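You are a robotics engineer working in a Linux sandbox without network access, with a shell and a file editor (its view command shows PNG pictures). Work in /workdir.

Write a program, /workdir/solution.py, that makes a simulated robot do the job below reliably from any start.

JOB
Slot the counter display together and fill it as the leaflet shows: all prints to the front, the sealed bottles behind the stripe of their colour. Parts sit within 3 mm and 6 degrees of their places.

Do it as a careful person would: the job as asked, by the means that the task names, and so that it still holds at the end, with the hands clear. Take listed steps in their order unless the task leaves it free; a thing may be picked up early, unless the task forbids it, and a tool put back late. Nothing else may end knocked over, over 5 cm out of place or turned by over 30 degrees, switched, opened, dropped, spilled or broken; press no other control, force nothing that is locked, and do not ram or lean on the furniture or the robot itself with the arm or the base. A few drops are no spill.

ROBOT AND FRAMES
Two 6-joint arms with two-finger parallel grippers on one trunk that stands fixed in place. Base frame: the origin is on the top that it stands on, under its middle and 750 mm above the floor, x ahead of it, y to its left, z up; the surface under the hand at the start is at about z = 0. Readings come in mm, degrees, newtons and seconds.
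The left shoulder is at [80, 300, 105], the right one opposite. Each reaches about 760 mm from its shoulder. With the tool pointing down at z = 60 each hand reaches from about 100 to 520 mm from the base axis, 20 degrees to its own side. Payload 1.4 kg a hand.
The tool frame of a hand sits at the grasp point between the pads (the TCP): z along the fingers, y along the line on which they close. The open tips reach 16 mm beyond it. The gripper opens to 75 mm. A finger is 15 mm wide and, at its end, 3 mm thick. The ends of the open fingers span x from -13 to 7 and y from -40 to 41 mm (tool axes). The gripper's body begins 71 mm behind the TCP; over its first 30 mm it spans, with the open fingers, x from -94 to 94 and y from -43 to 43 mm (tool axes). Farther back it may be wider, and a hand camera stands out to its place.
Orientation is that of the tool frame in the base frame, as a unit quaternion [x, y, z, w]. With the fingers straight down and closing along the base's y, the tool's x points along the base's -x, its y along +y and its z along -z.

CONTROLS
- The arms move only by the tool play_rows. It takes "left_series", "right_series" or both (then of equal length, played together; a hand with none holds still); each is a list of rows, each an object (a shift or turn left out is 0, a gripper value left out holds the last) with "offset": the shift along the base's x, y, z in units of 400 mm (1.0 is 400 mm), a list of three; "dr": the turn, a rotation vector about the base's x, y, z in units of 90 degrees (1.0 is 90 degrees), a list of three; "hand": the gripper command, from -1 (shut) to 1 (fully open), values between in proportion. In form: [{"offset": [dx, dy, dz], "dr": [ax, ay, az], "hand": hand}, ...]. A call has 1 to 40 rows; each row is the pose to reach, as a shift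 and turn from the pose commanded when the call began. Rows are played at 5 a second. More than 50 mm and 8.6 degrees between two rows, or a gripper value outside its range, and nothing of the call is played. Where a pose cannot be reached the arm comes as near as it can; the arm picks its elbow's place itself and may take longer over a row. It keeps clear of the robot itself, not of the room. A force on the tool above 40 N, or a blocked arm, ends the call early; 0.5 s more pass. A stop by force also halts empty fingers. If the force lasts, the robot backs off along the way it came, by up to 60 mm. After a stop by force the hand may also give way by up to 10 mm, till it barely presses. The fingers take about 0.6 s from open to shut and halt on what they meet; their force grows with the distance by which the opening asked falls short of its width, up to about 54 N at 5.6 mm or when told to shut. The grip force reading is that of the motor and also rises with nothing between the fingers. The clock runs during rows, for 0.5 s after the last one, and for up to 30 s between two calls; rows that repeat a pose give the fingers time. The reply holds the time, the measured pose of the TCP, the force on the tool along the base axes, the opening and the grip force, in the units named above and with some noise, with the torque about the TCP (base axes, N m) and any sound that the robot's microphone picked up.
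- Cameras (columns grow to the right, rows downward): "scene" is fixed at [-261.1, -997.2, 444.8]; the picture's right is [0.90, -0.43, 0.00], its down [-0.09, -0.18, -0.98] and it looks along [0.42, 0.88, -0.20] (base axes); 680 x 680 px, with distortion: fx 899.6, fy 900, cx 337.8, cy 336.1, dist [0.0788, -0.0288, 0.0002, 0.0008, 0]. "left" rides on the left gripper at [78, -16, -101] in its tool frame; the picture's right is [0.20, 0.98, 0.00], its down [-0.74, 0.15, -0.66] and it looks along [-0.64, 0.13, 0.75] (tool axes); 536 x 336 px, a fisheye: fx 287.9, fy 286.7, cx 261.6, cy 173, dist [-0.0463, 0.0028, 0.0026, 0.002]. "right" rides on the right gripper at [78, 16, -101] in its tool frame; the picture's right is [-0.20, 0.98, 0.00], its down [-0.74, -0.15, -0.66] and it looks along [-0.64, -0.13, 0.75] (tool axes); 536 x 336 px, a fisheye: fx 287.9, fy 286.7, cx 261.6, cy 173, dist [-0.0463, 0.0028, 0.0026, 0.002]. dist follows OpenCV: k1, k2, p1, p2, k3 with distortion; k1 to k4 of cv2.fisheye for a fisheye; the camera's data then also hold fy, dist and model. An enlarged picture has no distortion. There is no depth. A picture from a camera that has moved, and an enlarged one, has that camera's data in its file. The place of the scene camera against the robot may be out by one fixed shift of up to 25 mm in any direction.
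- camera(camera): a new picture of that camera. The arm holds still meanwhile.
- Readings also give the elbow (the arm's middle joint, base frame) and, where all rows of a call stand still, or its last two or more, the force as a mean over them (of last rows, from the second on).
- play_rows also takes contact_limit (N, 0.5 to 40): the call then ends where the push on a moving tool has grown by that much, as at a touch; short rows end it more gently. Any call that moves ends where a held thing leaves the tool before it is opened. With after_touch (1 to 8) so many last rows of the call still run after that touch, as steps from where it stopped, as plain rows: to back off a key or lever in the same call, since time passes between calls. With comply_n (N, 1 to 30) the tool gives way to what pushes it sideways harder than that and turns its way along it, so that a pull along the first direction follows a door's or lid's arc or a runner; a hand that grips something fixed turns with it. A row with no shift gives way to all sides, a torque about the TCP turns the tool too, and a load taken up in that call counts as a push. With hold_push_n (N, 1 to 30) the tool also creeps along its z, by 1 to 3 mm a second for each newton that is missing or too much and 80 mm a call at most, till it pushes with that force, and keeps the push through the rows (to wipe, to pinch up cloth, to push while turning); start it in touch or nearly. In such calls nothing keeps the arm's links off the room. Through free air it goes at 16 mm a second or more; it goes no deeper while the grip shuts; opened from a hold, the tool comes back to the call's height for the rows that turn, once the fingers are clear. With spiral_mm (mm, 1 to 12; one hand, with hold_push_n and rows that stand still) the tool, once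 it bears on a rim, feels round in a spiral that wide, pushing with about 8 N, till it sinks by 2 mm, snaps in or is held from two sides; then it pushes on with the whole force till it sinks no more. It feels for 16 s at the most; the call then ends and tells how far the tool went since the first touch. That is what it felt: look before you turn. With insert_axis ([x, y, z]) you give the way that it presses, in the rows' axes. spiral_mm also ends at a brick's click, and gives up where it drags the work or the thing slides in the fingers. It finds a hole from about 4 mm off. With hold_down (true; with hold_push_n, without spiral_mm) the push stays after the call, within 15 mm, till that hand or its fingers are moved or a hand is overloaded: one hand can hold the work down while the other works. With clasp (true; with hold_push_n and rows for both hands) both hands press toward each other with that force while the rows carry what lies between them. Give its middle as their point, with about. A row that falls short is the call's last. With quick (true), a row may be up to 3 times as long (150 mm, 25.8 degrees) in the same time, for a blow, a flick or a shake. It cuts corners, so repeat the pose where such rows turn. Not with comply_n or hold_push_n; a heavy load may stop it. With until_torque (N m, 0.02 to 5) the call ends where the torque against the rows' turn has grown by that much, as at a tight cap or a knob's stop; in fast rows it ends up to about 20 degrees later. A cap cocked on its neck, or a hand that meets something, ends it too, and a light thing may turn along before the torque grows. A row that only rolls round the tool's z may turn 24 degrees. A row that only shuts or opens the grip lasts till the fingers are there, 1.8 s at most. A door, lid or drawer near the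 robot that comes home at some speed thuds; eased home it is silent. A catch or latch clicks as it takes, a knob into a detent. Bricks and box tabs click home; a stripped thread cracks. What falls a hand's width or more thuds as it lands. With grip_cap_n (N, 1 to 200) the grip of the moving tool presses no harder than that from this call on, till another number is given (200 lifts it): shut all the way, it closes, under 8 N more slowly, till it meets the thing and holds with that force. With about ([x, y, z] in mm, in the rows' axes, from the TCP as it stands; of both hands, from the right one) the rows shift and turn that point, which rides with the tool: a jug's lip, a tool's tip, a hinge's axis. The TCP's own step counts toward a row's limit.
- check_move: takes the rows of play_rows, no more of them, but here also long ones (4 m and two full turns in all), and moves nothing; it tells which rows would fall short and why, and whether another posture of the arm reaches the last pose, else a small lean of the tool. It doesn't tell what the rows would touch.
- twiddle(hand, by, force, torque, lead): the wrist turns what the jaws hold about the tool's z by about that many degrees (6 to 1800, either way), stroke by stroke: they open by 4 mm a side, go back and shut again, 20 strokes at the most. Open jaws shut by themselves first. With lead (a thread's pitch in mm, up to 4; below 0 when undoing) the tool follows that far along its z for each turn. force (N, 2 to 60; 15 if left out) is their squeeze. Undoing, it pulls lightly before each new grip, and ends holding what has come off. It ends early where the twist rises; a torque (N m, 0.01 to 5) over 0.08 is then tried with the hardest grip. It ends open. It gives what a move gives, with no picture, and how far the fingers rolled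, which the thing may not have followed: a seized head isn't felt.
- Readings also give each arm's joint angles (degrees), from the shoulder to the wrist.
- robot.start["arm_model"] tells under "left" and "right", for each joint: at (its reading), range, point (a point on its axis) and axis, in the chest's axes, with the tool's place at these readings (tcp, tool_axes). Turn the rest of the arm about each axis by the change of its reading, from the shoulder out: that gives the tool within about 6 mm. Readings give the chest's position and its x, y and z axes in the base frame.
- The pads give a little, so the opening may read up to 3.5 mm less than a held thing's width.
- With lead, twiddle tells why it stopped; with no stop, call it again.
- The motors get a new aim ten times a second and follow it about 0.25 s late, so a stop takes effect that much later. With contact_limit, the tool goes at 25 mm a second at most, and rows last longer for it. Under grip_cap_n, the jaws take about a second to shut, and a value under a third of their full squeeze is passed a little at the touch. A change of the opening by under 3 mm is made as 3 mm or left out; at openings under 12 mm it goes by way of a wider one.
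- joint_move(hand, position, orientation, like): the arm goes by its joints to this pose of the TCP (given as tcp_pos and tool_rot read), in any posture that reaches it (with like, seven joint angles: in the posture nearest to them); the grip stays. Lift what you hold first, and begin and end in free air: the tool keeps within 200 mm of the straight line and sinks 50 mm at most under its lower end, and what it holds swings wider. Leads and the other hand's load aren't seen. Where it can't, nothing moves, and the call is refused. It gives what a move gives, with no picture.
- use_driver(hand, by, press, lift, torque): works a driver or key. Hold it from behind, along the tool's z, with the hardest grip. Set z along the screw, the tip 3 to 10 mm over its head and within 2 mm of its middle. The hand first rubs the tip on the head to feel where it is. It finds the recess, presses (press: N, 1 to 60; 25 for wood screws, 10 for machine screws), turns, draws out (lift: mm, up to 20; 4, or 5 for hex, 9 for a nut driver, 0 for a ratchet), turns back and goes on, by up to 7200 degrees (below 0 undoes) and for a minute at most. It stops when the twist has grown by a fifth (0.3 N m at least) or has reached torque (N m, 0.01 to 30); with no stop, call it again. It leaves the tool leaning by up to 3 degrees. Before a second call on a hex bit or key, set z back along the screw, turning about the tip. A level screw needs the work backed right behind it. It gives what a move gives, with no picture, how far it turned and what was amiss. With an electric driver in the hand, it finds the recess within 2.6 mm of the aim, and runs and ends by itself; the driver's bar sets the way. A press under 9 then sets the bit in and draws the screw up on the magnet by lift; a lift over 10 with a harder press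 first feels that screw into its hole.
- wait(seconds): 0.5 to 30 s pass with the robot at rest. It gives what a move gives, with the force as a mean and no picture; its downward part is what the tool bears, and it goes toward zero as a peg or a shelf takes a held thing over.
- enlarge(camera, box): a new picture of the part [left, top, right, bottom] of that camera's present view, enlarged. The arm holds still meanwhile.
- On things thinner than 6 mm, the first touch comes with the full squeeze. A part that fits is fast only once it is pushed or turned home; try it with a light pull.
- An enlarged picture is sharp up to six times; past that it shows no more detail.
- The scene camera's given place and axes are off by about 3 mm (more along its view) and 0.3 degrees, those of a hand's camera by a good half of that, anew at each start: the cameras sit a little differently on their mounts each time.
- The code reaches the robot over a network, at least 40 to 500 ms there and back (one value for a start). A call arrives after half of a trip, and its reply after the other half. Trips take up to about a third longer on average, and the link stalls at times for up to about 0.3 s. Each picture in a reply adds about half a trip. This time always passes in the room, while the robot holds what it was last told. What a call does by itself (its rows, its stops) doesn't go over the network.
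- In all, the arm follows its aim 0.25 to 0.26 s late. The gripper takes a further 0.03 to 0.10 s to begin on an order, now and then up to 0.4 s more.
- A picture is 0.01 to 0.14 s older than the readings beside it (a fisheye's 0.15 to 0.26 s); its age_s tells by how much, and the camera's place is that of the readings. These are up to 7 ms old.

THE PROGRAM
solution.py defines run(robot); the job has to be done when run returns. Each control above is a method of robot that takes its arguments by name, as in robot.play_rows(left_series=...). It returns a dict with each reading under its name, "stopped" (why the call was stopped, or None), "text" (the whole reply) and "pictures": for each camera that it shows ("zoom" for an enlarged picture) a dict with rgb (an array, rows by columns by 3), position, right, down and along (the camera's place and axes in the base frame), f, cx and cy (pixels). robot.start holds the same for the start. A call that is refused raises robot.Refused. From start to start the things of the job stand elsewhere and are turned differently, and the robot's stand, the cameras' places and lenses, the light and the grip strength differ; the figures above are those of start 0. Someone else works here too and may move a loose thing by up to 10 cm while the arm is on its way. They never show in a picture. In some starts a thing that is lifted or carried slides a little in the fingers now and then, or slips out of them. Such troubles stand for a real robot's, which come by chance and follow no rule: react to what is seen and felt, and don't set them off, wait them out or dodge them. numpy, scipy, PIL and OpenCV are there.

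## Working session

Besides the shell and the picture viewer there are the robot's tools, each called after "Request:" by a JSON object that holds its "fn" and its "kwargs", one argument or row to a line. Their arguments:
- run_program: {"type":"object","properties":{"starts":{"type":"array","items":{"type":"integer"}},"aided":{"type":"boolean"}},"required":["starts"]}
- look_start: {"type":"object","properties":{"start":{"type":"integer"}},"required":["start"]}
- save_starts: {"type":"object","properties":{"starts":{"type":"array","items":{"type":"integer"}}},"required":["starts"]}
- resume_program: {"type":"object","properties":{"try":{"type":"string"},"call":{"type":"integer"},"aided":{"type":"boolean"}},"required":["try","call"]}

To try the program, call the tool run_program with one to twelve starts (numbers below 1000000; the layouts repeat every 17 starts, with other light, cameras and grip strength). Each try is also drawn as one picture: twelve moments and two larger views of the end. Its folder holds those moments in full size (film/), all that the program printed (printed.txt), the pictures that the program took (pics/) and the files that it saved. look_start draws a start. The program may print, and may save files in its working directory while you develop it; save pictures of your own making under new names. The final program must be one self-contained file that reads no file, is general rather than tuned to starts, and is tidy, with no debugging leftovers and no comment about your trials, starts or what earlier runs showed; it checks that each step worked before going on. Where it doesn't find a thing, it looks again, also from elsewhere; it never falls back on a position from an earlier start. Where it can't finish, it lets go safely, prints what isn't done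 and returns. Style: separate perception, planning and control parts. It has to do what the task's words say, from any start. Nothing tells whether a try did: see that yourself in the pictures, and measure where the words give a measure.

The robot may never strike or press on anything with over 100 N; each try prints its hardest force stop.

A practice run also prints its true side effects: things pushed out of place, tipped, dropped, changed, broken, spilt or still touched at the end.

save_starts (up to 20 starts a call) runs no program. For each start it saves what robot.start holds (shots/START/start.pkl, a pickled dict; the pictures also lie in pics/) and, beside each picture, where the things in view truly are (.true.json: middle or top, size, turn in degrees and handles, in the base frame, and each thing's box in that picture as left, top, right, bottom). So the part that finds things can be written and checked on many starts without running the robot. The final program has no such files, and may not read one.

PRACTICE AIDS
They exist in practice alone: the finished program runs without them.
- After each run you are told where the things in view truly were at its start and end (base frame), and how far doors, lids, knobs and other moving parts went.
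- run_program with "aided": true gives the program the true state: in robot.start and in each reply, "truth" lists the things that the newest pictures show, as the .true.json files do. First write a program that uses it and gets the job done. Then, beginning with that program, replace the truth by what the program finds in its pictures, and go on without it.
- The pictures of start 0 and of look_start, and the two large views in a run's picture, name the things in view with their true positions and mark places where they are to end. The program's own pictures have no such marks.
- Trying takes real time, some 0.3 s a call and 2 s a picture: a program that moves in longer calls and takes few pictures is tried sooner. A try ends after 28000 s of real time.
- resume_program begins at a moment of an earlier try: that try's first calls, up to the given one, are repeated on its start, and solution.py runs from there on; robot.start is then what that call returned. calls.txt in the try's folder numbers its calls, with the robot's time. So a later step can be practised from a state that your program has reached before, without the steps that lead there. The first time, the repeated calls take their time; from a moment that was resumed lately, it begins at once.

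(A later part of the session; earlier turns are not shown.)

```bash
cd /workdir; grep -E "DROPPING|RIGHTING|TROUBLE|STOPPED|NOTE" runs/029_start*/trace.txt | cut -c6-230; sed -n '/STEP 7/,$p' runs/029_start67/trace.txt | cut -c1-200 | head -120
```

```text
029_start60/trace.txt:  DROPPING 290 1 50 160.0 30
029_start60/trace.txt:  TROUBLE 292 Slipped('dropped for practice')
029_start60/trace.txt:  RIGHTING [(array([   0. ,    0. ,   20. ,  119.8,   14.7, -119.8]), 38.7, array([279.7, 481. ,  25.8, 103.2, -24.8,  94.2])), (array([   0. ,    0. ,  107. , -151.8,    0. ,   96.7]), 19.5, array([ 321
029_start61/trace.txt:  DROPPING 288 0 50 0.0 30
029_start61/trace.txt:  TROUBLE 290 Slipped('dropped for practice')
029_start62/trace.txt:  STOPPED 353 stopped in row 4 (left hand): the held thing left the tool; the commanded pose is now the measured one time_s: 508.6
029_start62/trace.txt:  TROUBLE 353 Slipped('it slipped out of the fingers')
029_start62/trace.txt:  DROPPING 460 5 50 -80.0 30
029_start62/trace.txt:  TROUBLE 462 Slipped('dropped for practice')
029_start62/trace.txt:  RIGHTING [(array([  0.,   0.,  40.,  -0., -90.,  -0.]), 38.7, array([298.3, 479.7,  25.1, 102.2, -40.2, 102.2])), (array([   0. ,    0. ,  107. , -151.8,    0. ,   96.7]), 19.5, array([ 338.5,  442.3, 
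029_start62/trace.txt:  TROUBLE 659 Trouble('it leans')
029_start63/trace.txt:  DROPPING 406 5 50 -140.0 30
029_start63/trace.txt:  TROUBLE 408 Slipped('dropped for practice')
029_start63/trace.txt:  RIGHTING [(array([  0.,   0.,  40.,  -0., -90.,  -0.]), 38.7, array([309.4, 486.1,  25.6, 102.3, -40.1, 102.3])), (array([   0. ,    0. ,  107. , -151.8,    0. ,   96.7]), 19.5, array([ 349.8,  448.7, 
029_start64/trace.txt:  DROPPING 301 1 50 160.0 30
029_start64/trace.txt:  TROUBLE 303 Slipped('dropped for practice')
029_start64/trace.txt:  RIGHTING [(array([  0. ,   0. ,  40. ,  11. , -89.5,  11. ]), 38.7, array([263.6, 491. ,  25.8, 104.9, -21.8,  96.5])), (array([   0. ,    0. ,  107. , -151.8,    0. ,   96.7]), 19.5, array([ 307.3,  4
029_start65/trace.txt:  DROPPING 340 3 50 -160.0 30
029_start65/trace.txt:  TROUBLE 342 Slipped('dropped for practice')
029_start66/trace.txt:  DROPPING 349 3 50 -160.0 30
029_start66/trace.txt:  TROUBLE 351 Slipped('dropped for practice')
029_start67/trace.txt:  TROUBLE 284 Stuck('it does not sit in its place')
029_start68/trace.txt:  DROPPING 317 2 50 -120.0 30
029_start68/trace.txt:  TROUBLE 319 Slipped('dropped for practice')
029_start69/trace.txt:  DROPPING 332 2 50 60.0 30
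029_start69/trace.txt:  TROUBLE 334 Slipped('dropped for practice')
029_start69/trace.txt:  RIGHTING [(array([   0. ,    0. ,   54. , -127.3,    0. ,  127.3]), 38.7, array([311.8, 491.5,  25.7, 102.7, -39.6, 102.7])), (array([   0. ,    0. ,  107. , -151.8,    0. ,   96.7]), 19.5, array([ 352
029_start70/trace.txt:  DROPPING 370 4 50 -100.0 30
029_start70/trace.txt:  TROUBLE 372 Slipped('dropped for practice')
029_start70/trace.txt:  RIGHTING [(array([  0.,   0.,  40.,  -0., -90.,  -0.]), 38.7, array([233.6, 522.9,  25.4, 111.4, -28.2, 111.4])), (array([   0. ,    0. ,  107. , -151.8,    0. ,   96.7]), 19.5, array([ 282. ,  496.7, 
029_start71/trace.txt:  DROPPING 235 0 50 -140.0 30
029_start71/trace.txt:  TROUBLE 237 Slipped('dropped for practice')
029_start71/trace.txt:  STOPPED 280 stopped in row 1 (left hand): the held thing left the tool; the commanded pose is now the measured one time_s: 425.0
029_start71/trace.txt:  TROUBLE 280 Slipped('it slipped out of the fingers')
029_start71/trace.txt:  STOPPED 320 stopped in row 6 (left hand): the held thing left the tool; the commanded pose is now the measured one time_s: 476.9
029_start71/trace.txt:  TROUBLE 320 Slipped('it slipped out of the fingers')
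029_start71/trace.txt:  RIGHTING [(array([  0.,   0.,  40.,  -0., -90.,  -0.]), 38.7, array([298.8, 485.9,  25.4, 102.8, -39.4, 102.8])), (array([   0. ,    0. ,  107. , -151.8,    0. ,   96.7]), 19.5, array([ 339.7,  449.1, 
029_start71/trace.txt:  STOPPED 441 stopped in row 6 (left hand): the arm was blocked (forearm on something outside); the commanded pose is now the measured one time_s: 674.1
STEP 7 fit the front board call 197 t 301.3
  move 198 l [370.  46. 170.] miss [ 0.6  0.7  0.1 -0.9 -1.2  0.4] dq [-0.1  0.1 -0.2  0.2  0.   0.1] sag [-0.1 -0.1 -0.1  0.1  0.1 -0. ]
  move 199 l [370.  46. 108.] miss [ 0.1  0.7 -1.9  0.2  0.1  0.2] dq [-0.1  0.1  0.3 -0.3  0.1  0.2] sag [-0.1 -0.1 -0.1  0.1  0.1 -0. ]
  fit 200 rack [352.8  37.9   4.1  -0.9  -0.4   0. ] 3 0.54
  best_of 200 rack 5 0.54 play 4 [-0. -0. -0. -0. -0. -0.]
  move 201 l [370.  47.  68.] miss [ 0.1  0.8 -0.7 -0.  -0.1 -0.1] dq [-0.  -0.1  0.3 -0.2  0.1 -0.1] sag [-0.1 -0.1 -0.1  0.1  0.1 -0. ]
  fit 202 rack [353.2  38.1   3.7  -0.9  -0.3   0.1] 3 0.54
  best_of 202 rack 5 0.55 play 4 [ 0.  0. -0. -0.  0. -0.]
  move 203 l [370.  46.  57.] miss [-0.4 -0.2  0.4 -0.2 -0.1 -0.1] dq [ 0.1 -0.3  0.4 -0.3  0.  -0. ] sag [-0.1 -0.1 -0.1  0.1  0.1 -0. ]
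  grip 204 l 3.0 [-1.8  1.1  0. ]
  move 205 l [370.  46.  82.] miss [-0.5 -0.  -2.9  0.3  0.2 -0.2] dq [ 0.1  0.3  0.2 -0.1  0.  -0.1] sag [-0.1 -0.1 -0.1  0.1  0.1 -0. ]
  move 206 l [371.  77. 152.] miss [ 1.2  1.  -0.1  0.  -0.2  0.3] dq [-0.1 -0.1  0.2 -0.3  0.2  0.2] sag [-0.1 -0.1 -0.1  0.1  0.1 -0. ]
  move 207 l [245. 247. 123.] miss [-0.1  0.5  0.9  0.1 -0.2  0.2] dq [ 0.  -0.2 -0.1  0.1  0.2  0.1] sag [-0.1 -0.1 -0.1  0.1  0.1 -0. ]
  fit 208 base [292.9 240.8  -1.    0.1   0.7   0. ] 6 0.68
  best_of 208 fb 1 0.56 play 0.7 [-0.3 -0.3 -0.6  0.  -0.2  0.2]
    at [ 0.2 -3.9 67.6  0.2 -2.5 68.3] rot [ 1.3 -0.3  0.6] hand [ -7.    0.6  44.    0.5 -10.9  -0.1] F [ 2.8 -0.5  3.2]
  move 209 l [245. 248. 118.] miss [-0.4  0.6  0.5 -0.  -0.1  0.3] dq [-0.1 -0.3  0.1  0.   0.   0.2] sag [-0.1 -0.1 -0.1  0.1  0.1 -0. ]
  fit 210 base [293.4 240.6  -1.2   0.1   0.8   0.1] 6 0.68
  best_of 210 fb 1 0.64 play 0.7 [-0.4 -0.2 -0.6  0.1 -0.1  0.1]
  best_of 210 fb 7 0.64 play 1 [-0.2 -0.2 -1.1  0.1 -0.   0. ]
    plane [-0.55, 0.36, -0.0] [-0.22, 0.52, 0.05]
    at [-1.5 -4.4 62.7 -1.5 -4.2 62.6] rot [0.5 0.1 0.1] hand [ -7.    0.5  44.    0.4 -11.    0. ] F [ 0.1 -2.   1.7]
  move 211 l [246. 248. 102.] miss [-0.   0.4  0.1  0.2  0.1 -0.1] dq [ 0.1  0.1 -0.1  0.1  0.2 -0. ] sag [-0.1 -0.1 -0.1  0.1  0.1 -0. ]
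  fit 212 base [293.3 240.4  -1.2   0.    0.6   0.2] 6 0.66
  best_of 212 fb 1 0.61 play 0.7 [-0.3 -0.2 -0.6  0.1 -0.1  0.1]
  best_of 212 fb 7 0.61 play 1 [-0.  -0.2 -1.2  0.1 -0.1  0. ]
    plane [-0.55, 0.36, -0.01] [-0.23, 0.51, 0.04]
    at [-1.5 -3.4 46.5 -1.5 -3.3 46. ] rot [-0.1  0.3  0. ] hand [ -7.    0.5  44.    0.4 -10.9   0. ] F [1.5 0.6 1.3]
  move 213 l [249. 248.  99.] miss [-0.2  0.9  0.6  0.2  0.2  0. ] dq [-0.1  0.2 -0.2  0.4  0.2 -0.1] sag [-0.1 -0.1 -0.1  0.1  0.1 -0. ]
  move 214 l [249. 247.  98.] miss [-0.3 -0.  -0.7  0.   0.2  0. ] dq [-0.   0.1  0.1 -0.  -0.  -0. ] sag [-0.1 -0.2  0.  -0.2 -0.   0. ]
  fit 215 base [293.8 240.6  -1.    0.1   0.5   0.1] 6 0.65
  best_of 215 fb 1 0.60 play 0.7 [-0.3 -0.2 -0.6  0.1 -0.1  0.1]
  best_of 215 fb 7 0.60 play 1 [-0.1 -0.2 -1.2  0.1 -0.   0. ]
    plane [-0.54, 0.36, -0.01] [-0.24, 0.5, 0.03]
    at [-0.5 -0.3 42.6 -0.5  0.  42.6] rot [ 0.  -0.   0.2] hand [ -7.    0.5  44.    0.4 -11.    0. ] F [3.1 0.7 0.8]
  move 216 l [249. 248.  85.] miss [-0.4  0.3 -0.5 -0.1 -0.   0.1] dq [-0.2 -0.2  0.2 -0.1 -0.1 -0.1] sag [-0.1 -0.2  0.  -0.2 -0.   0. ]
  fit 217 base [293.6 240.1  -1.1   0.2   0.6   0.1] 6 0.71
  best_of 217 fb 1 0.68 play 0.7 [-0.4 -0.2 -0.5  0.1 -0.1  0.1]
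  best_of 217 fb 7 0.68 play 1 [-0.1 -0.2 -1.1  0.1 -0.   0. ]
    plane [-0.55, 0.38, -0.01] [-0.24, 0.5, 0.02]
    at [-1.2 -0.  29.2 -1.2  0.2 29.8] rot [ 0.1 -0.3  0.1] hand [ -7.    0.5  43.9   0.4 -11.    0. ] F [1.3 0.2 2.2]
  GATE fb 40 calls 5
  move 218 l [249. 247.  58.] miss [ 0.3 -0.   7.4 -0.2 -0.1 -0. ] dq [-0.2 -0.6 -1.3  1.7 -0.2 -0.2] sag [-0.1 -0.2  0.  -0.2 -0.   0. ]
  fit 219 base [294.  240.   -1.4   0.2   0.4   0.1] 6 0.67
  best_of 219 fb 1 0.59 play 0.7 [-0.4 -0.2 -0.5  0.  -0.1  0. ]
  best_of 219 fb 7 0.59 play 1 [ 0.2 -0.2 -1.1  0.  -0.2 -0. ]
    at [-0.3  0.1  2.3 -0.3  0.2  3. ] rot [ 0.  -0.3  0. ] hand [ -7.    0.5  43.9   0.5 -10.9   0. ] F [1.7 2.2 9.5]
  move 220 l [249. 247.  57.] miss [-0.1  0.2 10.6 -0.2 -0.2 -0. ] dq [-0.2 -1.  -1.8  2.5 -0.2 -0.2] sag [-0.1 -0.2  0.  -0.2 -0.   0. ]
  fit 221 base [294.2 240.5  -1.6   0.2   0.3   0.1] 6 0.72
  best_of 221 fb 1 0.63 play 0.7 [-0.4 -0.3 -0.5  0.  -0.1  0. ]
  best_of 221 fb 7 0.63 play 1 [ 0.1 -0.2 -0.9 -0.  -0.3 -0. ]
    plane [-0.52, 0.48, 0.0] [-0.38, 0.49, 0.01]
    at [-0.3  0.1  2.2 -0.3  0.3  3. ] rot [ 0.4 -0.3  0.1] hand [ -6.9   0.5  43.9   0.5 -10.9   0. ] F [ 0.7  2.8 13.4]
  move 222 l [249. 247.  57.] miss [-0.2  0.2 13.6 -0.4 -0.4  0.2] dq [-0.2 -1.3 -2.3  3.1 -0.2 -0.1] sag [-0.1 -0.2  0.  -0.2 -0.   0. ]
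  fit 223 base [294.2 240.5  -1.7   0.2   0.3   0.2] 6 0.72
  best_of 223 fb 1 0.64 play 0.7 [-0.5 -0.2 -0.4 -0.  -0.1 -0. ]
  best_of 223 fb 7 0.64 play 1 [-0.1 -0.2 -0.9 -0.1 -0.2 -0. ]
    plane [-0.56, 0.53, 0.02] [-0.52, 0.5, 0.02]
    at [-0.4  0.1  2.2 -0.4  0.3  3. ] rot [ 0.5 -0.4  0.1] hand [ -6.9   0.6  43.8   0.5 -10.9   0.1] F [-3.   1.  14.9]
  move 224 l [249. 247.  58.] miss [-0.4  0.   4.2 -0.3 -0.2 -0. ] dq [-0.2 -0.7 -0.5  0.8 -0.2 -0.2] sag [-0.1 -0.2  0.  -0.2 -0.   0. ]
  move 226 l [249. 247.  87.] miss [-0.4  0.  -1.1 -0.2  0.   0.1] dq [-0.  -0.1  0.3 -0.2 -0.1  0. ] sag [-0.1 -0.2  0.  -0.2 -0.   0. ]
  fit 227 base [293.1 240.5  -1.    0.3   0.5   0.1] 6 0.68
  best_of 227 fb 2 0.58 play 1.5 [-0.1  0.1  3.6  0.1 -0.6 -0. ]
  fit 228 base [293.5 240.3  -1.    0.2   0.5   0.2] 6 0.67
  best_of 228 fb 2 0.56 play 1.5 [-0.5  0.2  3.9  0.3 -0.4 -0. ]
  SITS fb False
  move 229 l [249. 249.  59.] miss [ 0.1  0.6  0.2 -0.1 -0.3  0.3] dq [-0.1 -0.3  0.1 -0.1  0.1  0.2] sag [-0.1 -0.2  0.  -0.2 -0.   0. ]
  grip 230 l 3.0 [-0.6 -1.3  1.2]
  move 231 l [249. 249.  97.] miss [-0.3 -0.1 -1.2  0.  -0.   0.1] dq [ 0.1 -0.1  0.3 -0.3  0.   0.2] sag [-0.1 -0.2  0.  -0.2 -0.   0. ]
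  fit 232 base [293.1 240.4  -0.9   0.3   0.6  -0.1] 6 0.68
  best_of 232 fb 1 0.54 play 0.7 [ 0.  -0.3 -0.3 -0.  -0.1  0.1]
    at [-0.9 -1.  40.8 -0.9  0.4 42.1] rot [ 0.6 -0.6  0.6] hand [ -8.3   0.8  43.2   0.5 -10.9  -0.1] F [ 0.7  0.5 -2.9]
  move 233 l [246. 248. 116.] miss [ 0.6 -0.4 -0.6 -0.  -0.2 -0.1] dq [ 0.  -0.   0.1 -0.3 -0.  -0.1] sag [-0.1 -0.2  0.  -0.2 -0.   0. ]
  fit 234 base [293.6 241.2  -1.1   0.2   0.8   0.2] 6 0.67
  best_of 234 fb 1 0.62 play 0.7 [ 0.2 -0.  -0.4  0.2 -0.   0.1]
  best_of 234 fb 7 0.63 play 1 [ 0.6  0.  -1.5  0.1  0.1  0. ]
    plane [-0.69, 0.3, -0.04] [-0.53, 0.49, 0.01]
    at [ 1.1 -2.8 61.5  1.1 -3.6 61.3] rot [ 0.6  0.1 -0.4] hand [ -8.4   0.7  43.3   0.3 -11.   -0. ] F [-3.6  0.6 -4.1]
  move 235 l [246. 249. 100.] miss [-0.4 -0.  -0.7  0.  -0.1  0.1] dq [ 0.1 -0.1  0.2 -0.2  0.1  0.2] sag [-0.1 -0.2  0.  -0.2 -0.   0. ]
  fit 236 base [293.5 240.6  -1.3   0.    0.6   0.2] 6 0.71
  best_of 236 fb 1 0.64 play 0.7 [ 0.2 -0.  -0.4  0.2 -0.   0.1]
  best_of 236 fb 7 0.65 play 1 [ 0.5  0.  -1.1  0.1  0.   0. ]
    plane [-0.7, 0.29, -0.04] [-0.54, 0.48, 0.0]
    at [-1.  -3.5 45.7 -1.  -3.1 45.4] rot [0.2 0.1 0.2] hand [ -8.4   0.7  43.3   0.3 -11.   -0. ] F [-0.7 -1.5 -0.6]
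  move 237 l [250. 249.  98.] miss [ 0.6  0.4  0.  -0.  -0.1  0.4] dq [-0.1 -0.1  0.1 -0.2  0.1  0.3] sag [-0.1 -0.2  0.  -0.2 -0.   0. ]
  fit 238 base [293.7 240.2  -1.2   0.1   0.5   0.2] 6 0.65
  best_of 238 fb 1 0.58 play 0.7 [ 0.1 -0.  -0.4  0.2 -0.   0.1]
  best_of 238 fb 7 0.59 play 1 [ 0.6  0.  -1.4  0.1  0.   0. ]
    at [-1.1  0.6 43.3 -1.1  1.7 43.5] rot [ 0.3 -0.1  0.5] hand [ -8.4   0.7  43.2   0.3 -11.   -0. ] F [-1.6 -1.2 -0.3]
  move 239 l [250. 248.  98.] miss [ 0.  -0.4  0.1  0.  -0.1  0.1] dq [ 0.1 -0.   0.  -0.1  0.   0.1] sag [-0.1 -0.2  0.  -0.2 -0.   0. ]
  fit 240 base [293.6 240.6  -1.2   0.1   0.5   0.2] 6 0.68
  best_of 240 fb 1 0.60 play 0.7 [ 0.1 -0.  -0.4  0.2 -0.   0.1]
  best_of 240 fb 7 0.61 play 1 [ 0.7  0.  -1.6  0.1  0.  -0. ]
    plane [-0.7, 0.3, -0.03] [-0.54, 0.43, 0.0]
    at [ 0.2  0.6 43.3  0.2  0.8 43.4] rot [ 0.2 -0.1  0.1] hand [ -8.4   0.7  43.2   0.3 -11.   -0. ] F [ 1.2  1.  -0.2]
  move 241 l [250. 249.  98.] miss [ 0.4 -0.1  0.1 -0.  -0.1 -0.1] dq [ 0.  -0.  -0.  -0.1  0.  -0. ] sag [-0.1 -0.2  0.  -0.2 -0.   0. ]
  fit 242 base [293.6 240.5  -0.9   0.1   0.5   0.2] 6 0.65
  best_of 242 fb 1 0.54 play 0.7 [ 0.1 -0.  -0.3  0.2 -0.   0.1]
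  best_of 242 fb 7 0.59 play 1 [ 0.3  0.  -1.4  0.1  0.2  0. ]
    at [-0.1  0.9 43.3 -0.1  1.  43.5] rot [ 0.3 -0.1  0. ] hand [ -8.4   0.7  43.2   0.3 -11.   -0. ] F [ 0.9 -1.2  0.3]
  move 243 l [250. 249.  98.] miss [ 0.3  0.  -0.1  0.1 -0.1 -0.1] dq [-0.  -0.   0.1 -0.1  0.  -0.1] sag [-0.1 -0.2  0.  -0.2 -0.   0. ]
  fit 244 base [293.6 240.9  -1.1   0.1   0.5   0.1] 6 0.67
  best_of 244 fb 1 0.55 play 0.7 [ 0.1 -0.  -0.4  0.2 -0.   0.1]
  best_of 244 fb 7 0.60 play 1 [ 0.6  0.  -1.5  0.1  0.1 -0. ]
    at [-0.1  1.  43.3 -0.1  1.  43.5] rot [ 0.3 -0.1  0. ] hand [ -8.4   0.7  43.2   0.3 -11.   -0. ] F [-0.1 -0.9 -0.3]
  move 245 l [250. 248.  98.] miss [ 0.2 -0.5  0.  -0.  -0.1 -0. ] dq [ 0.1 -0.   0.  -0.1  0.   0.1] sag [-0.1 -0.2  0.  -0.2 -0.   0. ]
  fit 246 base [293.5 240.7  -1.1   0.1   0.6   0.2] 6 0.66
  best_of 246 fb 1 0.55 play 0.7 [ 0.1 -0.  -0.4  0.2 -0.   0.1]
  best_of 246 fb 7 0.60 play 1 [ 0.6  0.  -1.5  0.1  0.   0. ]
    at [-0.2  0.9 43.3 -0.2  1.  43.5] rot [ 0.3 -0.1  0. ] hand [ -8.4   0.7  43.2   0.3 -11.   -0. ] F [ 0.7 -0.9 -0.1]
  move 247 l [249. 249.  84.] miss [-0.5 -0.2 -0.4  0.  -0.1 -0. ] dq [ 0.1 -0.2  0.3 -0.2 -0.   0. ] sag [-0.1 -0.2  0.  -0.2 -0.   0. ]
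  fit 248 base [293.5 239.8  -1.3   0.2   0.6   0. ] 6 0.67
  best_of 248 fb 1 0.60 play 0.7 [ 0.1 -0.  -0.4  0.2  0.   0.1]
  best_of 248 fb 7 0.66 play 1 [ 0.4  0.  -1.3  0.1  0.1  0. ]
    at [-1.1 -0.  29.4 -1.1  0.2 29.6] rot [ 0.3 -0.1  0.1] hand [ -8.4   0.7  43.2   0.3 -11.   -0. ] F [ 0.5 -0.5  2.2]
  GATE fb 40 calls 12
  move 249 l [249. 249.  58.] miss [ 0.   0.8  8.6 -0.1 -0.1  0.1] dq [-0.3 -0.6 -1.6  2.1 -0.  -0.2] sag [-0.1 -0.2  0.  -0.2 -0.   0. ]
  fit 250 base [294.1 239.9  -1.1   0.2   0.2   0.2] 6 0.70
  best_of 250 fb 1 0.63 play 0.7 [-0.  -0.1 -0.3  0.1 -0.   0. ]
  best_of 250 fb 7 0.63 play 1 [ 0.  -0.1 -1.4  0.   0.3 -0.1]
```

```bash
cd /workdir && sed -n 1,60p dev/lib.py | cut -c1-220; OMP_NUM_THREADS=1 python3 dev/lib.py 029_start67 1.5 227 228 202 223
```

```text
import glob,os,sys,json,pickle
def load_src(g, upto='9'):
    for f in sorted(glob.glob('/workdir/src/*.py')):
        if os.path.basename(f)[0]<=upto: exec(compile(open(f).read(),f,'exec'),g)
load_src(globals())
sys.path.append('/workdir'); from mont import mont
np.set_printoptions(precision=2,suppress=True,linewidth=200)
def rundir(r): return sorted(glob.glob(f'/workdir/runs/{r}'))[-1]
def log_of(r): return pickle.load(open(rundir(r)+'/log.pkl','rb'))
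_PM={}
def pic_of(r,n,log=None):
    if r not in _PM:
        fs=[f for f in sorted(glob.glob(rundir(r)+'/pics/*.png'),key=lambda f:int(os.path.basename(f).split('_')[0])) if not os.path.basename(f).startswith('000')]
        ns=[e[1] for e in log_of(r) if e[0] in('camera','enlarge')]
        _PM[r]=dict(zip(ns,fs[-len(ns):]))
    f=_PM[r][n]; d=json.load(open(f[:-4]+'.json')); d['rgb']=cv2.imread(f)[...,::-1].copy(); return d
def bright(v,sc=1):
    im=np.clip(255*(v.rgb[...,::-1]/255)**.7,0,255).astype(np.uint8)
    return cv2.resize(im,None,fx=sc,fy=sc,interpolation=cv2.INTER_CUBIC)
def dots(im,px,col,sc=1,r=4):
    for a,c in zip(px,col if isinstance(col,list) else [col]*len(px)):
        if np.all(np.abs(a)<5000): cv2.circle(im,tuple(((a+.5)*sc*4-2).astype(int)),r,c,-1,cv2.LINE_AA,2)
_S={}
def shape_of(s):
    if not _S:
        _S.update({k:b.shape for k,b in kit().items()}); _S['base']=base_shape(); _S['rack']=rack_shape()
    if s['name']=='gripper': return gripper_shape(s['opening'])
    if s['name'] not in _S: _S[s['name']]=Bottle(s['name'].split()[0]).shape
    return _S[s['name']]
def rebuild(states,others):
    T={}
    for s in states:
        t=Thing(s['name'],shape_of(s)); t.home,t.offset,t.play=s['home'],s['offset'],s['play']; T[s['name']+str(len(T))]=(t,s)
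    for t,s in T.values():
        if s['carrier']:
            c=[u for u,q in T.values() if q['name']==s['carrier']]
            if c: t.carrier=c[0]
            else: t.carrier=Thing(s['carrier'],None); t.carrier.offset=s['pose']@inverse(s['offset'])
    O=[]
    for s in others:
        t=Thing(s['name'],shape_of(s)); t.offset=s['pose']; O.append(t)
    return [t for t,s in T.values()],O
def overlay(v,things,others,sc=1):
    im=bright(v,sc); eye=inverse(v.pose); P={t:eye@t.pose for t in things+others}; scn=[(t.shape,P[t]) for t in things+others]
    for t in things:
        e=Edges(v,t.shape,P[t],scn,max(2,np.radians(.25)*v.focal[0])); er=e.errors(eye@t.pose); w=max(0.8,np.radians(.1)*v.focal[0])
        dots(im,v.project(apply(eye@t.pose,e.points)),[(0,255,0) if abs(a)<w and b>0 else (0,0,255) for a,b in zip(er,e.weights)],sc,int(3+sc))
    return im
def fit_at(r,n,which='after',log=None):
    e=[e for e in (log or log_of(r)) if e[0]=='fit' and e[1]==n]; e=e[-1] if which=='after' else e[0]
    v=View(pic_of(r,n)); v.pose=e[2]['camera']; return (v,*rebuild(e[2][which],e[2]['others']),e)
def plot(curves,xl,yl,title='',size=260,grid=.5):
    im=np.full((size,size,3),255,np.uint8); f=lambda x,y:np.c_[(np.array(x)-xl[0])/(xl[1]-xl[0])*size,(yl[1]-np.array(y))/(yl[1]-yl[0])*size].round().astype(np.int32)
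    for g in np.arange(-100,100)*grid:
        for p in (f([g,g],yl),f(xl,[g,g])): cv2.polylines(im,[p],False,(150,)*3 if g==0 else (225,)*3)
    for (x,y),c in zip(curves,[(200,0,0),(0,0,200),(0,140,0),(0,140,200),(160,0,160),(0,0,0)]*9):
        p=f(x,y); cv2.polylines(im,[p],False,c,1,cv2.LINE_AA)
        for a in p: cv2.circle(im,tuple(a),2,c,-1)
    cv2.putText(im,title,(5,15),0,.5,(0,0,0)); cv2.rectangle(im,(0,0),(size-1,size-1),(0,0,0)); return im
if __name__=='__main__':
```

View /workdir/v/a.png

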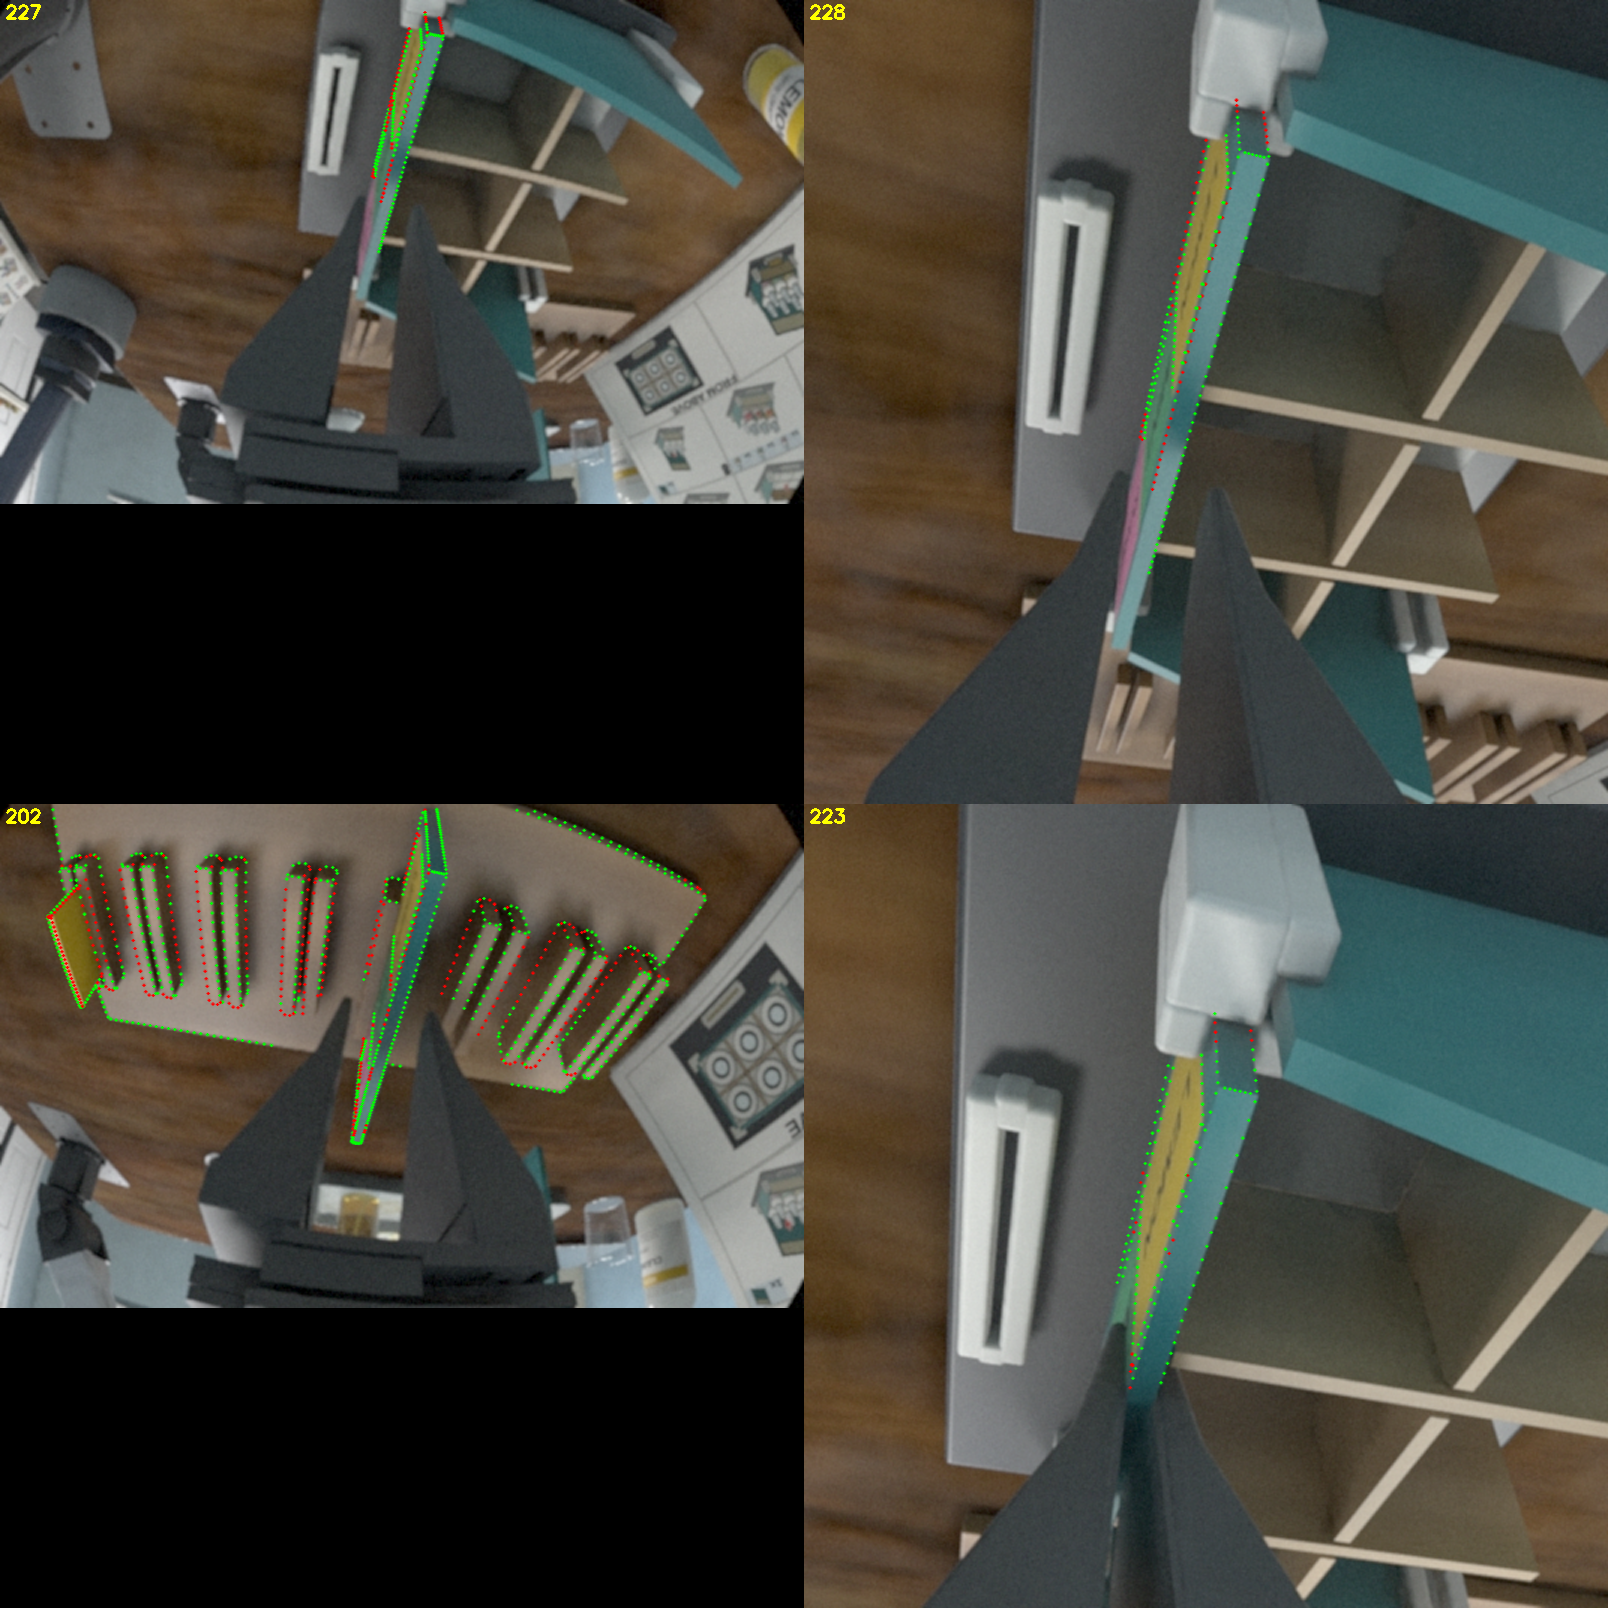

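```bash
cd /workdir && for n in 200 202 219 223 227 228 250 254 258 284; do grep "^$n " runs/029_start67/truth.txt | tr ';' '\n' | grep -E "sfb|rack|^[0-9]+ |db " | tr '\n' ';'; echo; done; grep -E "SITS|best_of .* play 1.5|calibrated|fit [0-9]+ rack" runs/029_start67/trace.txt | cut -c1-200
```

```text
200 pt 233,40,24 y-90.0 t4; sfb 368,40,34 y-90.0 t0;
202 pt 233,40,24 y-90.0 t4; sfb 368,40,34 y-90.0 t0;
219 pt 233,40,24 y-90.0 t4; sfb 248,239,38 y-90.0 t0; db 283,240,26 y-90.0 t0;
223 pt 233,40,24 y-90.0 t4; sfb 248,239,38 y-90.0 t0; db 283,240,26 y-90.0 t0;
227 pt 233,40,24 y-90.0 t4; sfb 248,240,38 y-90.0 t0; db 283,240,26 y-90.0 t0;
228 pt 233,40,24 y-90.0 t4; sfb 248,240,38 y-90.0 t0; db 283,240,26 y-90.0 t0;
250 pt 233,40,24 y-90.0 t4; sfb 248,239,38 y-90.0 t0; db 283,240,26 y-90.0 t0;
254 pt 233,40,24 y-90.0 t4; sfb 248,239,38 y-90.0 t0; db 283,240,26 y-90.0 t0;
258 pt 233,40,24 y-90.0 t4; sfb 248,239,38 y-90.0 t0; db 283,240,26 y-90.0 t0;
284 pt 233,40,24 y-90.0 t4; sfb 248,240,38 y-90.0 t0; db 283,240,26 y-90.0 t0;
  calibrated [ 0.1  0.3 -0.9  0.9  0.6  0.5 -0.1  0.1  0.  -0.1  1.8 -0.7 -0.4  0.  -0.1 -0.2  0.  -0.   0.3] [294.2 239.4   0.    0.    0.    0. ] [353.5  40.4   0.    0.    0.    0.2]
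  calibrated [ 0.4  1.4 -1.  -1.6  1.1  1.1 -0.  -0.3  0.2 -0.2  1.5 -1.4 -1.  -0.1  0.1  0.   1.3 -3.1 -3.6] [293.5 240.   -0.5   0.4  -0.    0.2] [353.5  40.4   0.    0.    0.    0.2]
  fit 24 rack [355.5  38.9  -2.9  -0.4   0.2  -0.3] 9 0.71
  fit 27 rack [355.4  39.6  -2.3  -0.4  -0.1  -0.3] 9 0.62
  fit 36 rack [353.1  38.2   4.3  -0.8  -0.2  -0.1] 8 0.63
  fit 39 rack [353.8  38.2   4.2  -0.8  -0.3  -0.1] 8 0.54
  best_of 58 lsb 2 0.80 play 1.5 [-0.2  0.2  0.2 -0.6  0.1 -0.4]
  SITS lsb True
  fit 61 rack [352.5  37.8   4.1  -0.7  -0.3  -0.1] 7 0.60
  fit 63 rack [353.9  38.2   4.8  -0.9  -0.5   0.2] 7 0.54
  best_of 87 rsb 2 0.70 play 1.5 [-0.   0.4  0.1 -0.3  0.1 -0.2]
  SITS rsb True
  fit 90 rack [353.5  37.7   4.1  -0.8  -0.3  -0. ] 6 0.59
  fit 93 rack [353.2  37.6   3.4  -0.7  -0.2   0. ] 6 0.56
  best_of 117 ld 2 0.19 play 1.5 [-0.  -0.1 -0.1  0.6 -0.2  0.2]
  SITS ld True
  fit 120 rack [352.7  37.9   2.5  -0.8  -0.2  -0. ] 5 0.68
  fit 123 rack [352.8  37.2   2.5  -0.7  -0.1  -0.1] 5 0.64
  best_of 162 lsd 2 0.52 play 1.5 [ 0.1  0.   0.1 -0.3  0.1 -0.1]
  SITS lsd True
  fit 165 rack [352.6  37.8   2.   -0.8  -0.   -0. ] 4 0.67
  fit 167 rack [352.8  37.7   1.4  -0.7  -0.    0. ] 4 0.70
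  best_of 197 rsd 2 0.47 play 1.5 [ 0.3  0.1  1.5 -0.2 -0.8 -0. ]
  SITS rsd True
  fit 200 rack [352.8  37.9   4.1  -0.9  -0.4   0. ] 3 0.54
  fit 202 rack [353.2  38.1   3.7  -0.9  -0.3   0.1] 3 0.54
  best_of 227 fb 2 0.58 play 1.5 [-0.1  0.1  3.6  0.1 -0.6 -0. ]
  best_of 228 fb 2 0.56 play 1.5 [-0.5  0.2  3.9  0.3 -0.4 -0. ]
  SITS fb False
  best_of 258 fb 2 0.56 play 1.5 [-0.9  0.   4.1  0.1 -0.2  0.1]
  best_of 259 fb 2 0.58 play 1.5 [-1.1  0.1  4.5  0.3 -0.2  0.1]
  SITS fb False
  best_of 283 fb 2 0.56 play 1.5 [-0.4  0.1  3.2  0.  -0.4  0. ]
  best_of 284 fb 2 0.57 play 1.5 [-0.7  0.2  3.8  0.2 -0.4  0. ]
  SITS fb False
```

```bash
cd /workdir && cat src/4_edges.py | sed -n 1,188p
```

```text
class Edges:
    """Edge points of a shape, paired with the places where a picture shows them."""

    def __init__(self, view, shape, placed, scenery, reach):
        """Looks within reach pixels of where the edges are expected, with the shape so placed before the camera."""
        self.view = view
        expect = round_edges if isinstance(shape, Round) else sharp_edges
        points, tangents, outward, contrast, either_way, trust = expect(view, shape, placed, scenery)
        seen = apply(placed, points)
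        pixels = view.project(seen)
        step = view.project(apply(placed, points + 0.2 * tangents)) - pixels
        length = np.linalg.norm(step, axis=1) / 0.2 * np.linalg.norm(seen, axis=1) / view.focal[0]
        normals = unit(step)[:, ::-1] * (-1, 1)
        normals *= np.sign(np.sum((view.project(apply(placed, points + 0.2 * outward)) - pixels) * normals, 1))[:, None]
        keep = length > 0.1

        self.points, self.normals = points[keep], normals[keep]
        self.trust = (trust * np.minimum(length, 1.0) ** 0.5)[keep]
        place, strength = view.find_steps(pixels[keep], self.normals, unit(contrast[keep]), either_way[keep], reach)
        self.pixels = pixels[keep] + place[:, None] * self.normals
        self.weights = self.trust * np.clip((strength - 2) / 8, 0, 1)

    def errors(self, placed):
        """How far, in pixels, each point misses its edge."""
        return np.sum((self.view.project(apply(placed, self.points)) - self.pixels) * self.normals, 1)

    def equations(self, placed, scale):
        """Normal equations for a small move of the shape along its own axes; errors beyond scale count little."""
        errors = self.errors(placed)
        slope = np.column_stack([self.errors(placed @ shift(*axis * 0.01)) - errors for axis in (X, Y, Z)]) / 0.01
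        slope = np.hstack([slope, np.radians(np.cross(self.points, slope))])
        weight = (self.weights / (1 + (errors / scale) ** 2) / (2 * scale)) ** 2
        return slope.T @ (slope * weight[:, None]), slope.T @ (weight * errors)

    def tally(self, placed, within):
        """How much of the expected edges the picture shows in their places, and how much was expected."""
        near = np.exp(-0.5 * (self.errors(placed) / within) ** 2)
        return np.sum(near * self.weights * self.trust), np.sum(self.trust ** 2)


def sharp_edges(view, shape, placed, scenery):
    """The edge points of flat-faced solids that should show.

    With each come its tangent, its outer side, the colour gained toward that side, whether the colour may as well
    be lost, and how far to trust it.
    """
    points, across, crease, faces_eye = shape.outline(inverse(placed)[:3, 3])
    index = np.flatnonzero(faces_eye & view.shows(apply(placed, points)))
    seen = apply(placed, points[index])
    gap = (0.5 * shape.radii[index, None] + 0.5) * across[index] @ placed[:3, :3].T
    inside, outside = trace(unit(seen - gap), scenery), trace(unit(seen + gap), scenery)
    outside[1][np.isinf(outside[0]) & view.over_table(seen)] = WALL
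    own = shape.planes[shape.owners[index]]
    keep = np.ones(len(index), bool)
    for side, (depth, _, _) in zip((-1, 1), (inside, outside)):
        met = apply(inverse(placed), unit(seen + side * gap) * np.minimum(depth, 1e4)[:, None])
        on_own = np.max(np.einsum("nfk,nk->nf", own[..., :3], met) + own[..., 3], axis=1) < 0.2
        keep &= (depth > np.linalg.norm(seen, axis=1) - 4) | on_own
    alike = np.abs(outside[1] - inside[1]).max(axis=1) < 1
    contrast = np.where(alike[:, None], inside[1], outside[1] * outside[2][:, None] - inside[1] * inside[2][:, None])
    tint = contrast - contrast.mean(axis=1, keepdims=True)
    contrast = np.where((shape.by_tint & ~alike & (np.linalg.norm(tint, axis=1) > 20))[:, None], tint, contrast)
    keep &= np.where(alike, crease[index] | (inside[2] != outside[2]), np.linalg.norm(contrast, axis=1) > 15)
    trust = np.where(alike, np.where((inside[2] != outside[2]) & (shape.radii[index] == 0), 0.7, 0.35), 1.0)
    index = index[keep]
    return points[index], shape.tangents[index], across[index], contrast[keep], alike[keep], trust[keep]


def round_edges(view, shape, placed, scenery):
    """The same for a round thing: its rings and flanks."""
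    eye = inverse(placed)[:3, 3]
    bearing, rows = np.arctan2(eye[1], eye[0]), []

    def add(radius, height, angle, flank, contrast, trust):
        out = np.array([np.cos(bearing + angle), np.sin(bearing + angle), 0])
        around = np.cross(Z, out)
        tangent, outward = (Z, out) if flank else (around, Z if abs(angle) < np.radians(80) else out)
        rows.append(np.r_[radius * out + height * Z, tangent, outward, contrast, trust])

    for radius, height, (first, last), contrast, trust in shape.rings:
        for angle in np.radians(np.linspace(first, last, round((last - first) * radius / 130))):
            for side in (-1, 1):
                add(radius, height, side * angle, False, contrast, trust)
    for radius, (low, high), contrast, trust in shape.flanks:
        for height in np.arange(low, high, 2.5):
            for side in (-1, 1):
                add(radius, height, side * np.arccos(min(radius / np.hypot(*eye[:2]), 1)), True, contrast, trust)
    rows = np.array(rows)
    rows = rows[in_sight(view, apply(placed, rows[:, :3]), [item for item in scenery if item[1] is not placed])]
    return rows[:, 0:3], rows[:, 3:6], rows[:, 6:9], rows[:, 9:12], np.zeros(len(rows), bool), rows[:, 12]


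def in_sight(view, points, scenery):
    """Which points lie in the picture with nothing in front of them."""
    return view.shows(points) & (trace(unit(points), scenery)[0] > np.linalg.norm(points, axis=1) - 4)


def trace(directions, scenery):
    """Distance, expected colour and shade along rays from the camera, among (shape, pose) pairs."""
    distance = np.full(len(directions), np.inf)
    colour, shade = np.tile(np.array(TABLE, float), (len(directions), 1)), np.ones(len(directions))
    for shape, placed in scenery:
        origin, rays = inverse(placed)[:3, 3], directions @ placed[:3, :3]
        near = np.flatnonzero(np.linalg.norm(np.cross(shape.middle - origin, rays), axis=1) < shape.extent)
        if len(near):
            reach, solid, normal = shape.cast(origin, rays[near])
            nearer = reach < distance[near]
            near = near[nearer]
            distance[near], colour[near] = reach[nearer], shape.colours[solid[nearer]]
            shade[near] = np.where(normal[nearer, 2] > 0.5, 1.0, 0.7)
    return distance, colour, shade


def fit(view, things, others, reaches):
    """Moves the things, within their play, till their edges lie on the picture's; others only hide them.

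    Reaches are in degrees of view. Returns the agreement: the share of their edges that the picture shows in place.
    """
    eye = inverse(view.pose)
    placed = {thing: eye @ thing.pose for thing in things}
    fixed = [(other.shape, eye @ other.pose) for other in others]
    index = {thing: slice(6 * k, 6 * k + 6) for k, thing in enumerate(things)}

    def frame(thing):
        if thing.carrier in placed:
            return placed[thing.carrier]
        return eye if thing.carrier is None else eye @ thing.carrier.pose

    for reach in reaches:
        reach = max(np.radians(reach) * view.focal[0], 2.0)
        scenery = fixed + [(thing.shape, placed[thing]) for thing in things]
        edges = {thing: Edges(view, thing.shape, placed[thing], scenery, reach) for thing in things}
        for _ in range(3):
            normal, right = np.zeros((6 * len(things),) * 2), np.zeros(6 * len(things))
            for thing in things:
                own = index[thing]
                matrix, vector = edges[thing].equations(placed[thing], max(0.5, reach / 3.5))
                slope = np.zeros((6, len(right)))
                slope[:, own] = np.eye(6)
                if thing.carrier in placed:
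                    slope[:, index[thing.carrier]] = -carried_motion(thing.home)
                stiffness = thing.stiffness()
                slope, stray = stiffness @ slope, stiffness @ six_of(inverse(frame(thing) @ thing.home) @ placed[thing])
                normal += slope.T @ slope
                right += slope.T @ stray
                normal[own, own] += matrix
                right[own] += vector
            step = -np.linalg.solve(normal, right)
            placed = {thing: placed[thing] @ small_pose(step[index[thing]]) for thing in things}
    for thing in things:
        thing.offset = inverse(frame(thing)) @ placed[thing]
    within = max(1.2, np.radians(0.15) * view.focal[0])
    good, expected = np.sum([edges[thing].tally(placed[thing], within) for thing in things], axis=0)
    return good / (expected + 3)


def search(view, things, others, xs, ys, yaws):
    """Finds where on the table the first thing, with those that it carries, looks most like the picture."""
    eye, root = inverse(view.pose), things[0]
    parts = [(thing.shape, inverse(root.pose) @ thing.pose) for thing in things]
    hiding = [(other.shape, eye @ other.pose) for other in others]
    low, high = root.shape.corners.min(axis=0) - 12, root.shape.corners.max(axis=0) + 12
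    spacing = np.sqrt(np.prod((high - low)[:2]) / 1400)
    ground = np.mgrid[low[0]:high[0]:spacing, low[1]:high[1]:spacing, 0:1].reshape(3, -1).T
    ground[:, :2] += np.random.default_rng(0).uniform(-0.5, 0.5, (len(ground), 2)) * spacing

    def best_near(x, y, yaw, span, step):
        placed = eye @ flat_pose(x, y, yaw)
        points = apply(placed, ground)
        rays = unit(points)
        depth, colour, shade = trace(rays, [(shape, placed @ offset) for shape, offset in parts])
        points = np.where(np.isfinite(depth)[:, None], rays * np.minimum(depth, 1e4)[:, None], points)
        shown = np.isinf(trace(rays, hiding)[0]) & view.shows(points)
        if shown.mean() < 0.3:
            return -1.0, x, y, yaw
        moves = np.mgrid[-span:span + 0.1:step, -span:span + 0.1:step, 0:1].reshape(3, -1).T
        found = np.sqrt(view.sample(view.project(points[shown] + (moves @ eye[:3, :3].T)[:, None])))
        wanted = np.sqrt(colour * shade[:, None])[shown]
        found = unit((found - found.mean(axis=1, keepdims=True)).reshape(len(moves), -1))
        scores = found @ unit((wanted - wanted.mean(axis=0)).ravel()) * min(1.0, shown.mean() / 0.6) ** 0.5
        return (scores.max(), *(moves[scores.argmax(), :2] + (x, y)), yaw)

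    coarse = sorted((best_near(x, y, yaw, 20, 8) for x in np.arange(xs[0] + 20, xs[1] + 20, 48)
                     for y in np.arange(ys[0] + 20, ys[1] + 20, 48) for yaw in yaws), reverse=True)
    score, x, y, yaw = max(best_near(x, y, yaw + more, 6, 2) for _, x, y, yaw in coarse[:4] for more in range(-6, 7, 2))
    return flat_pose(x, y, yaw), score
```

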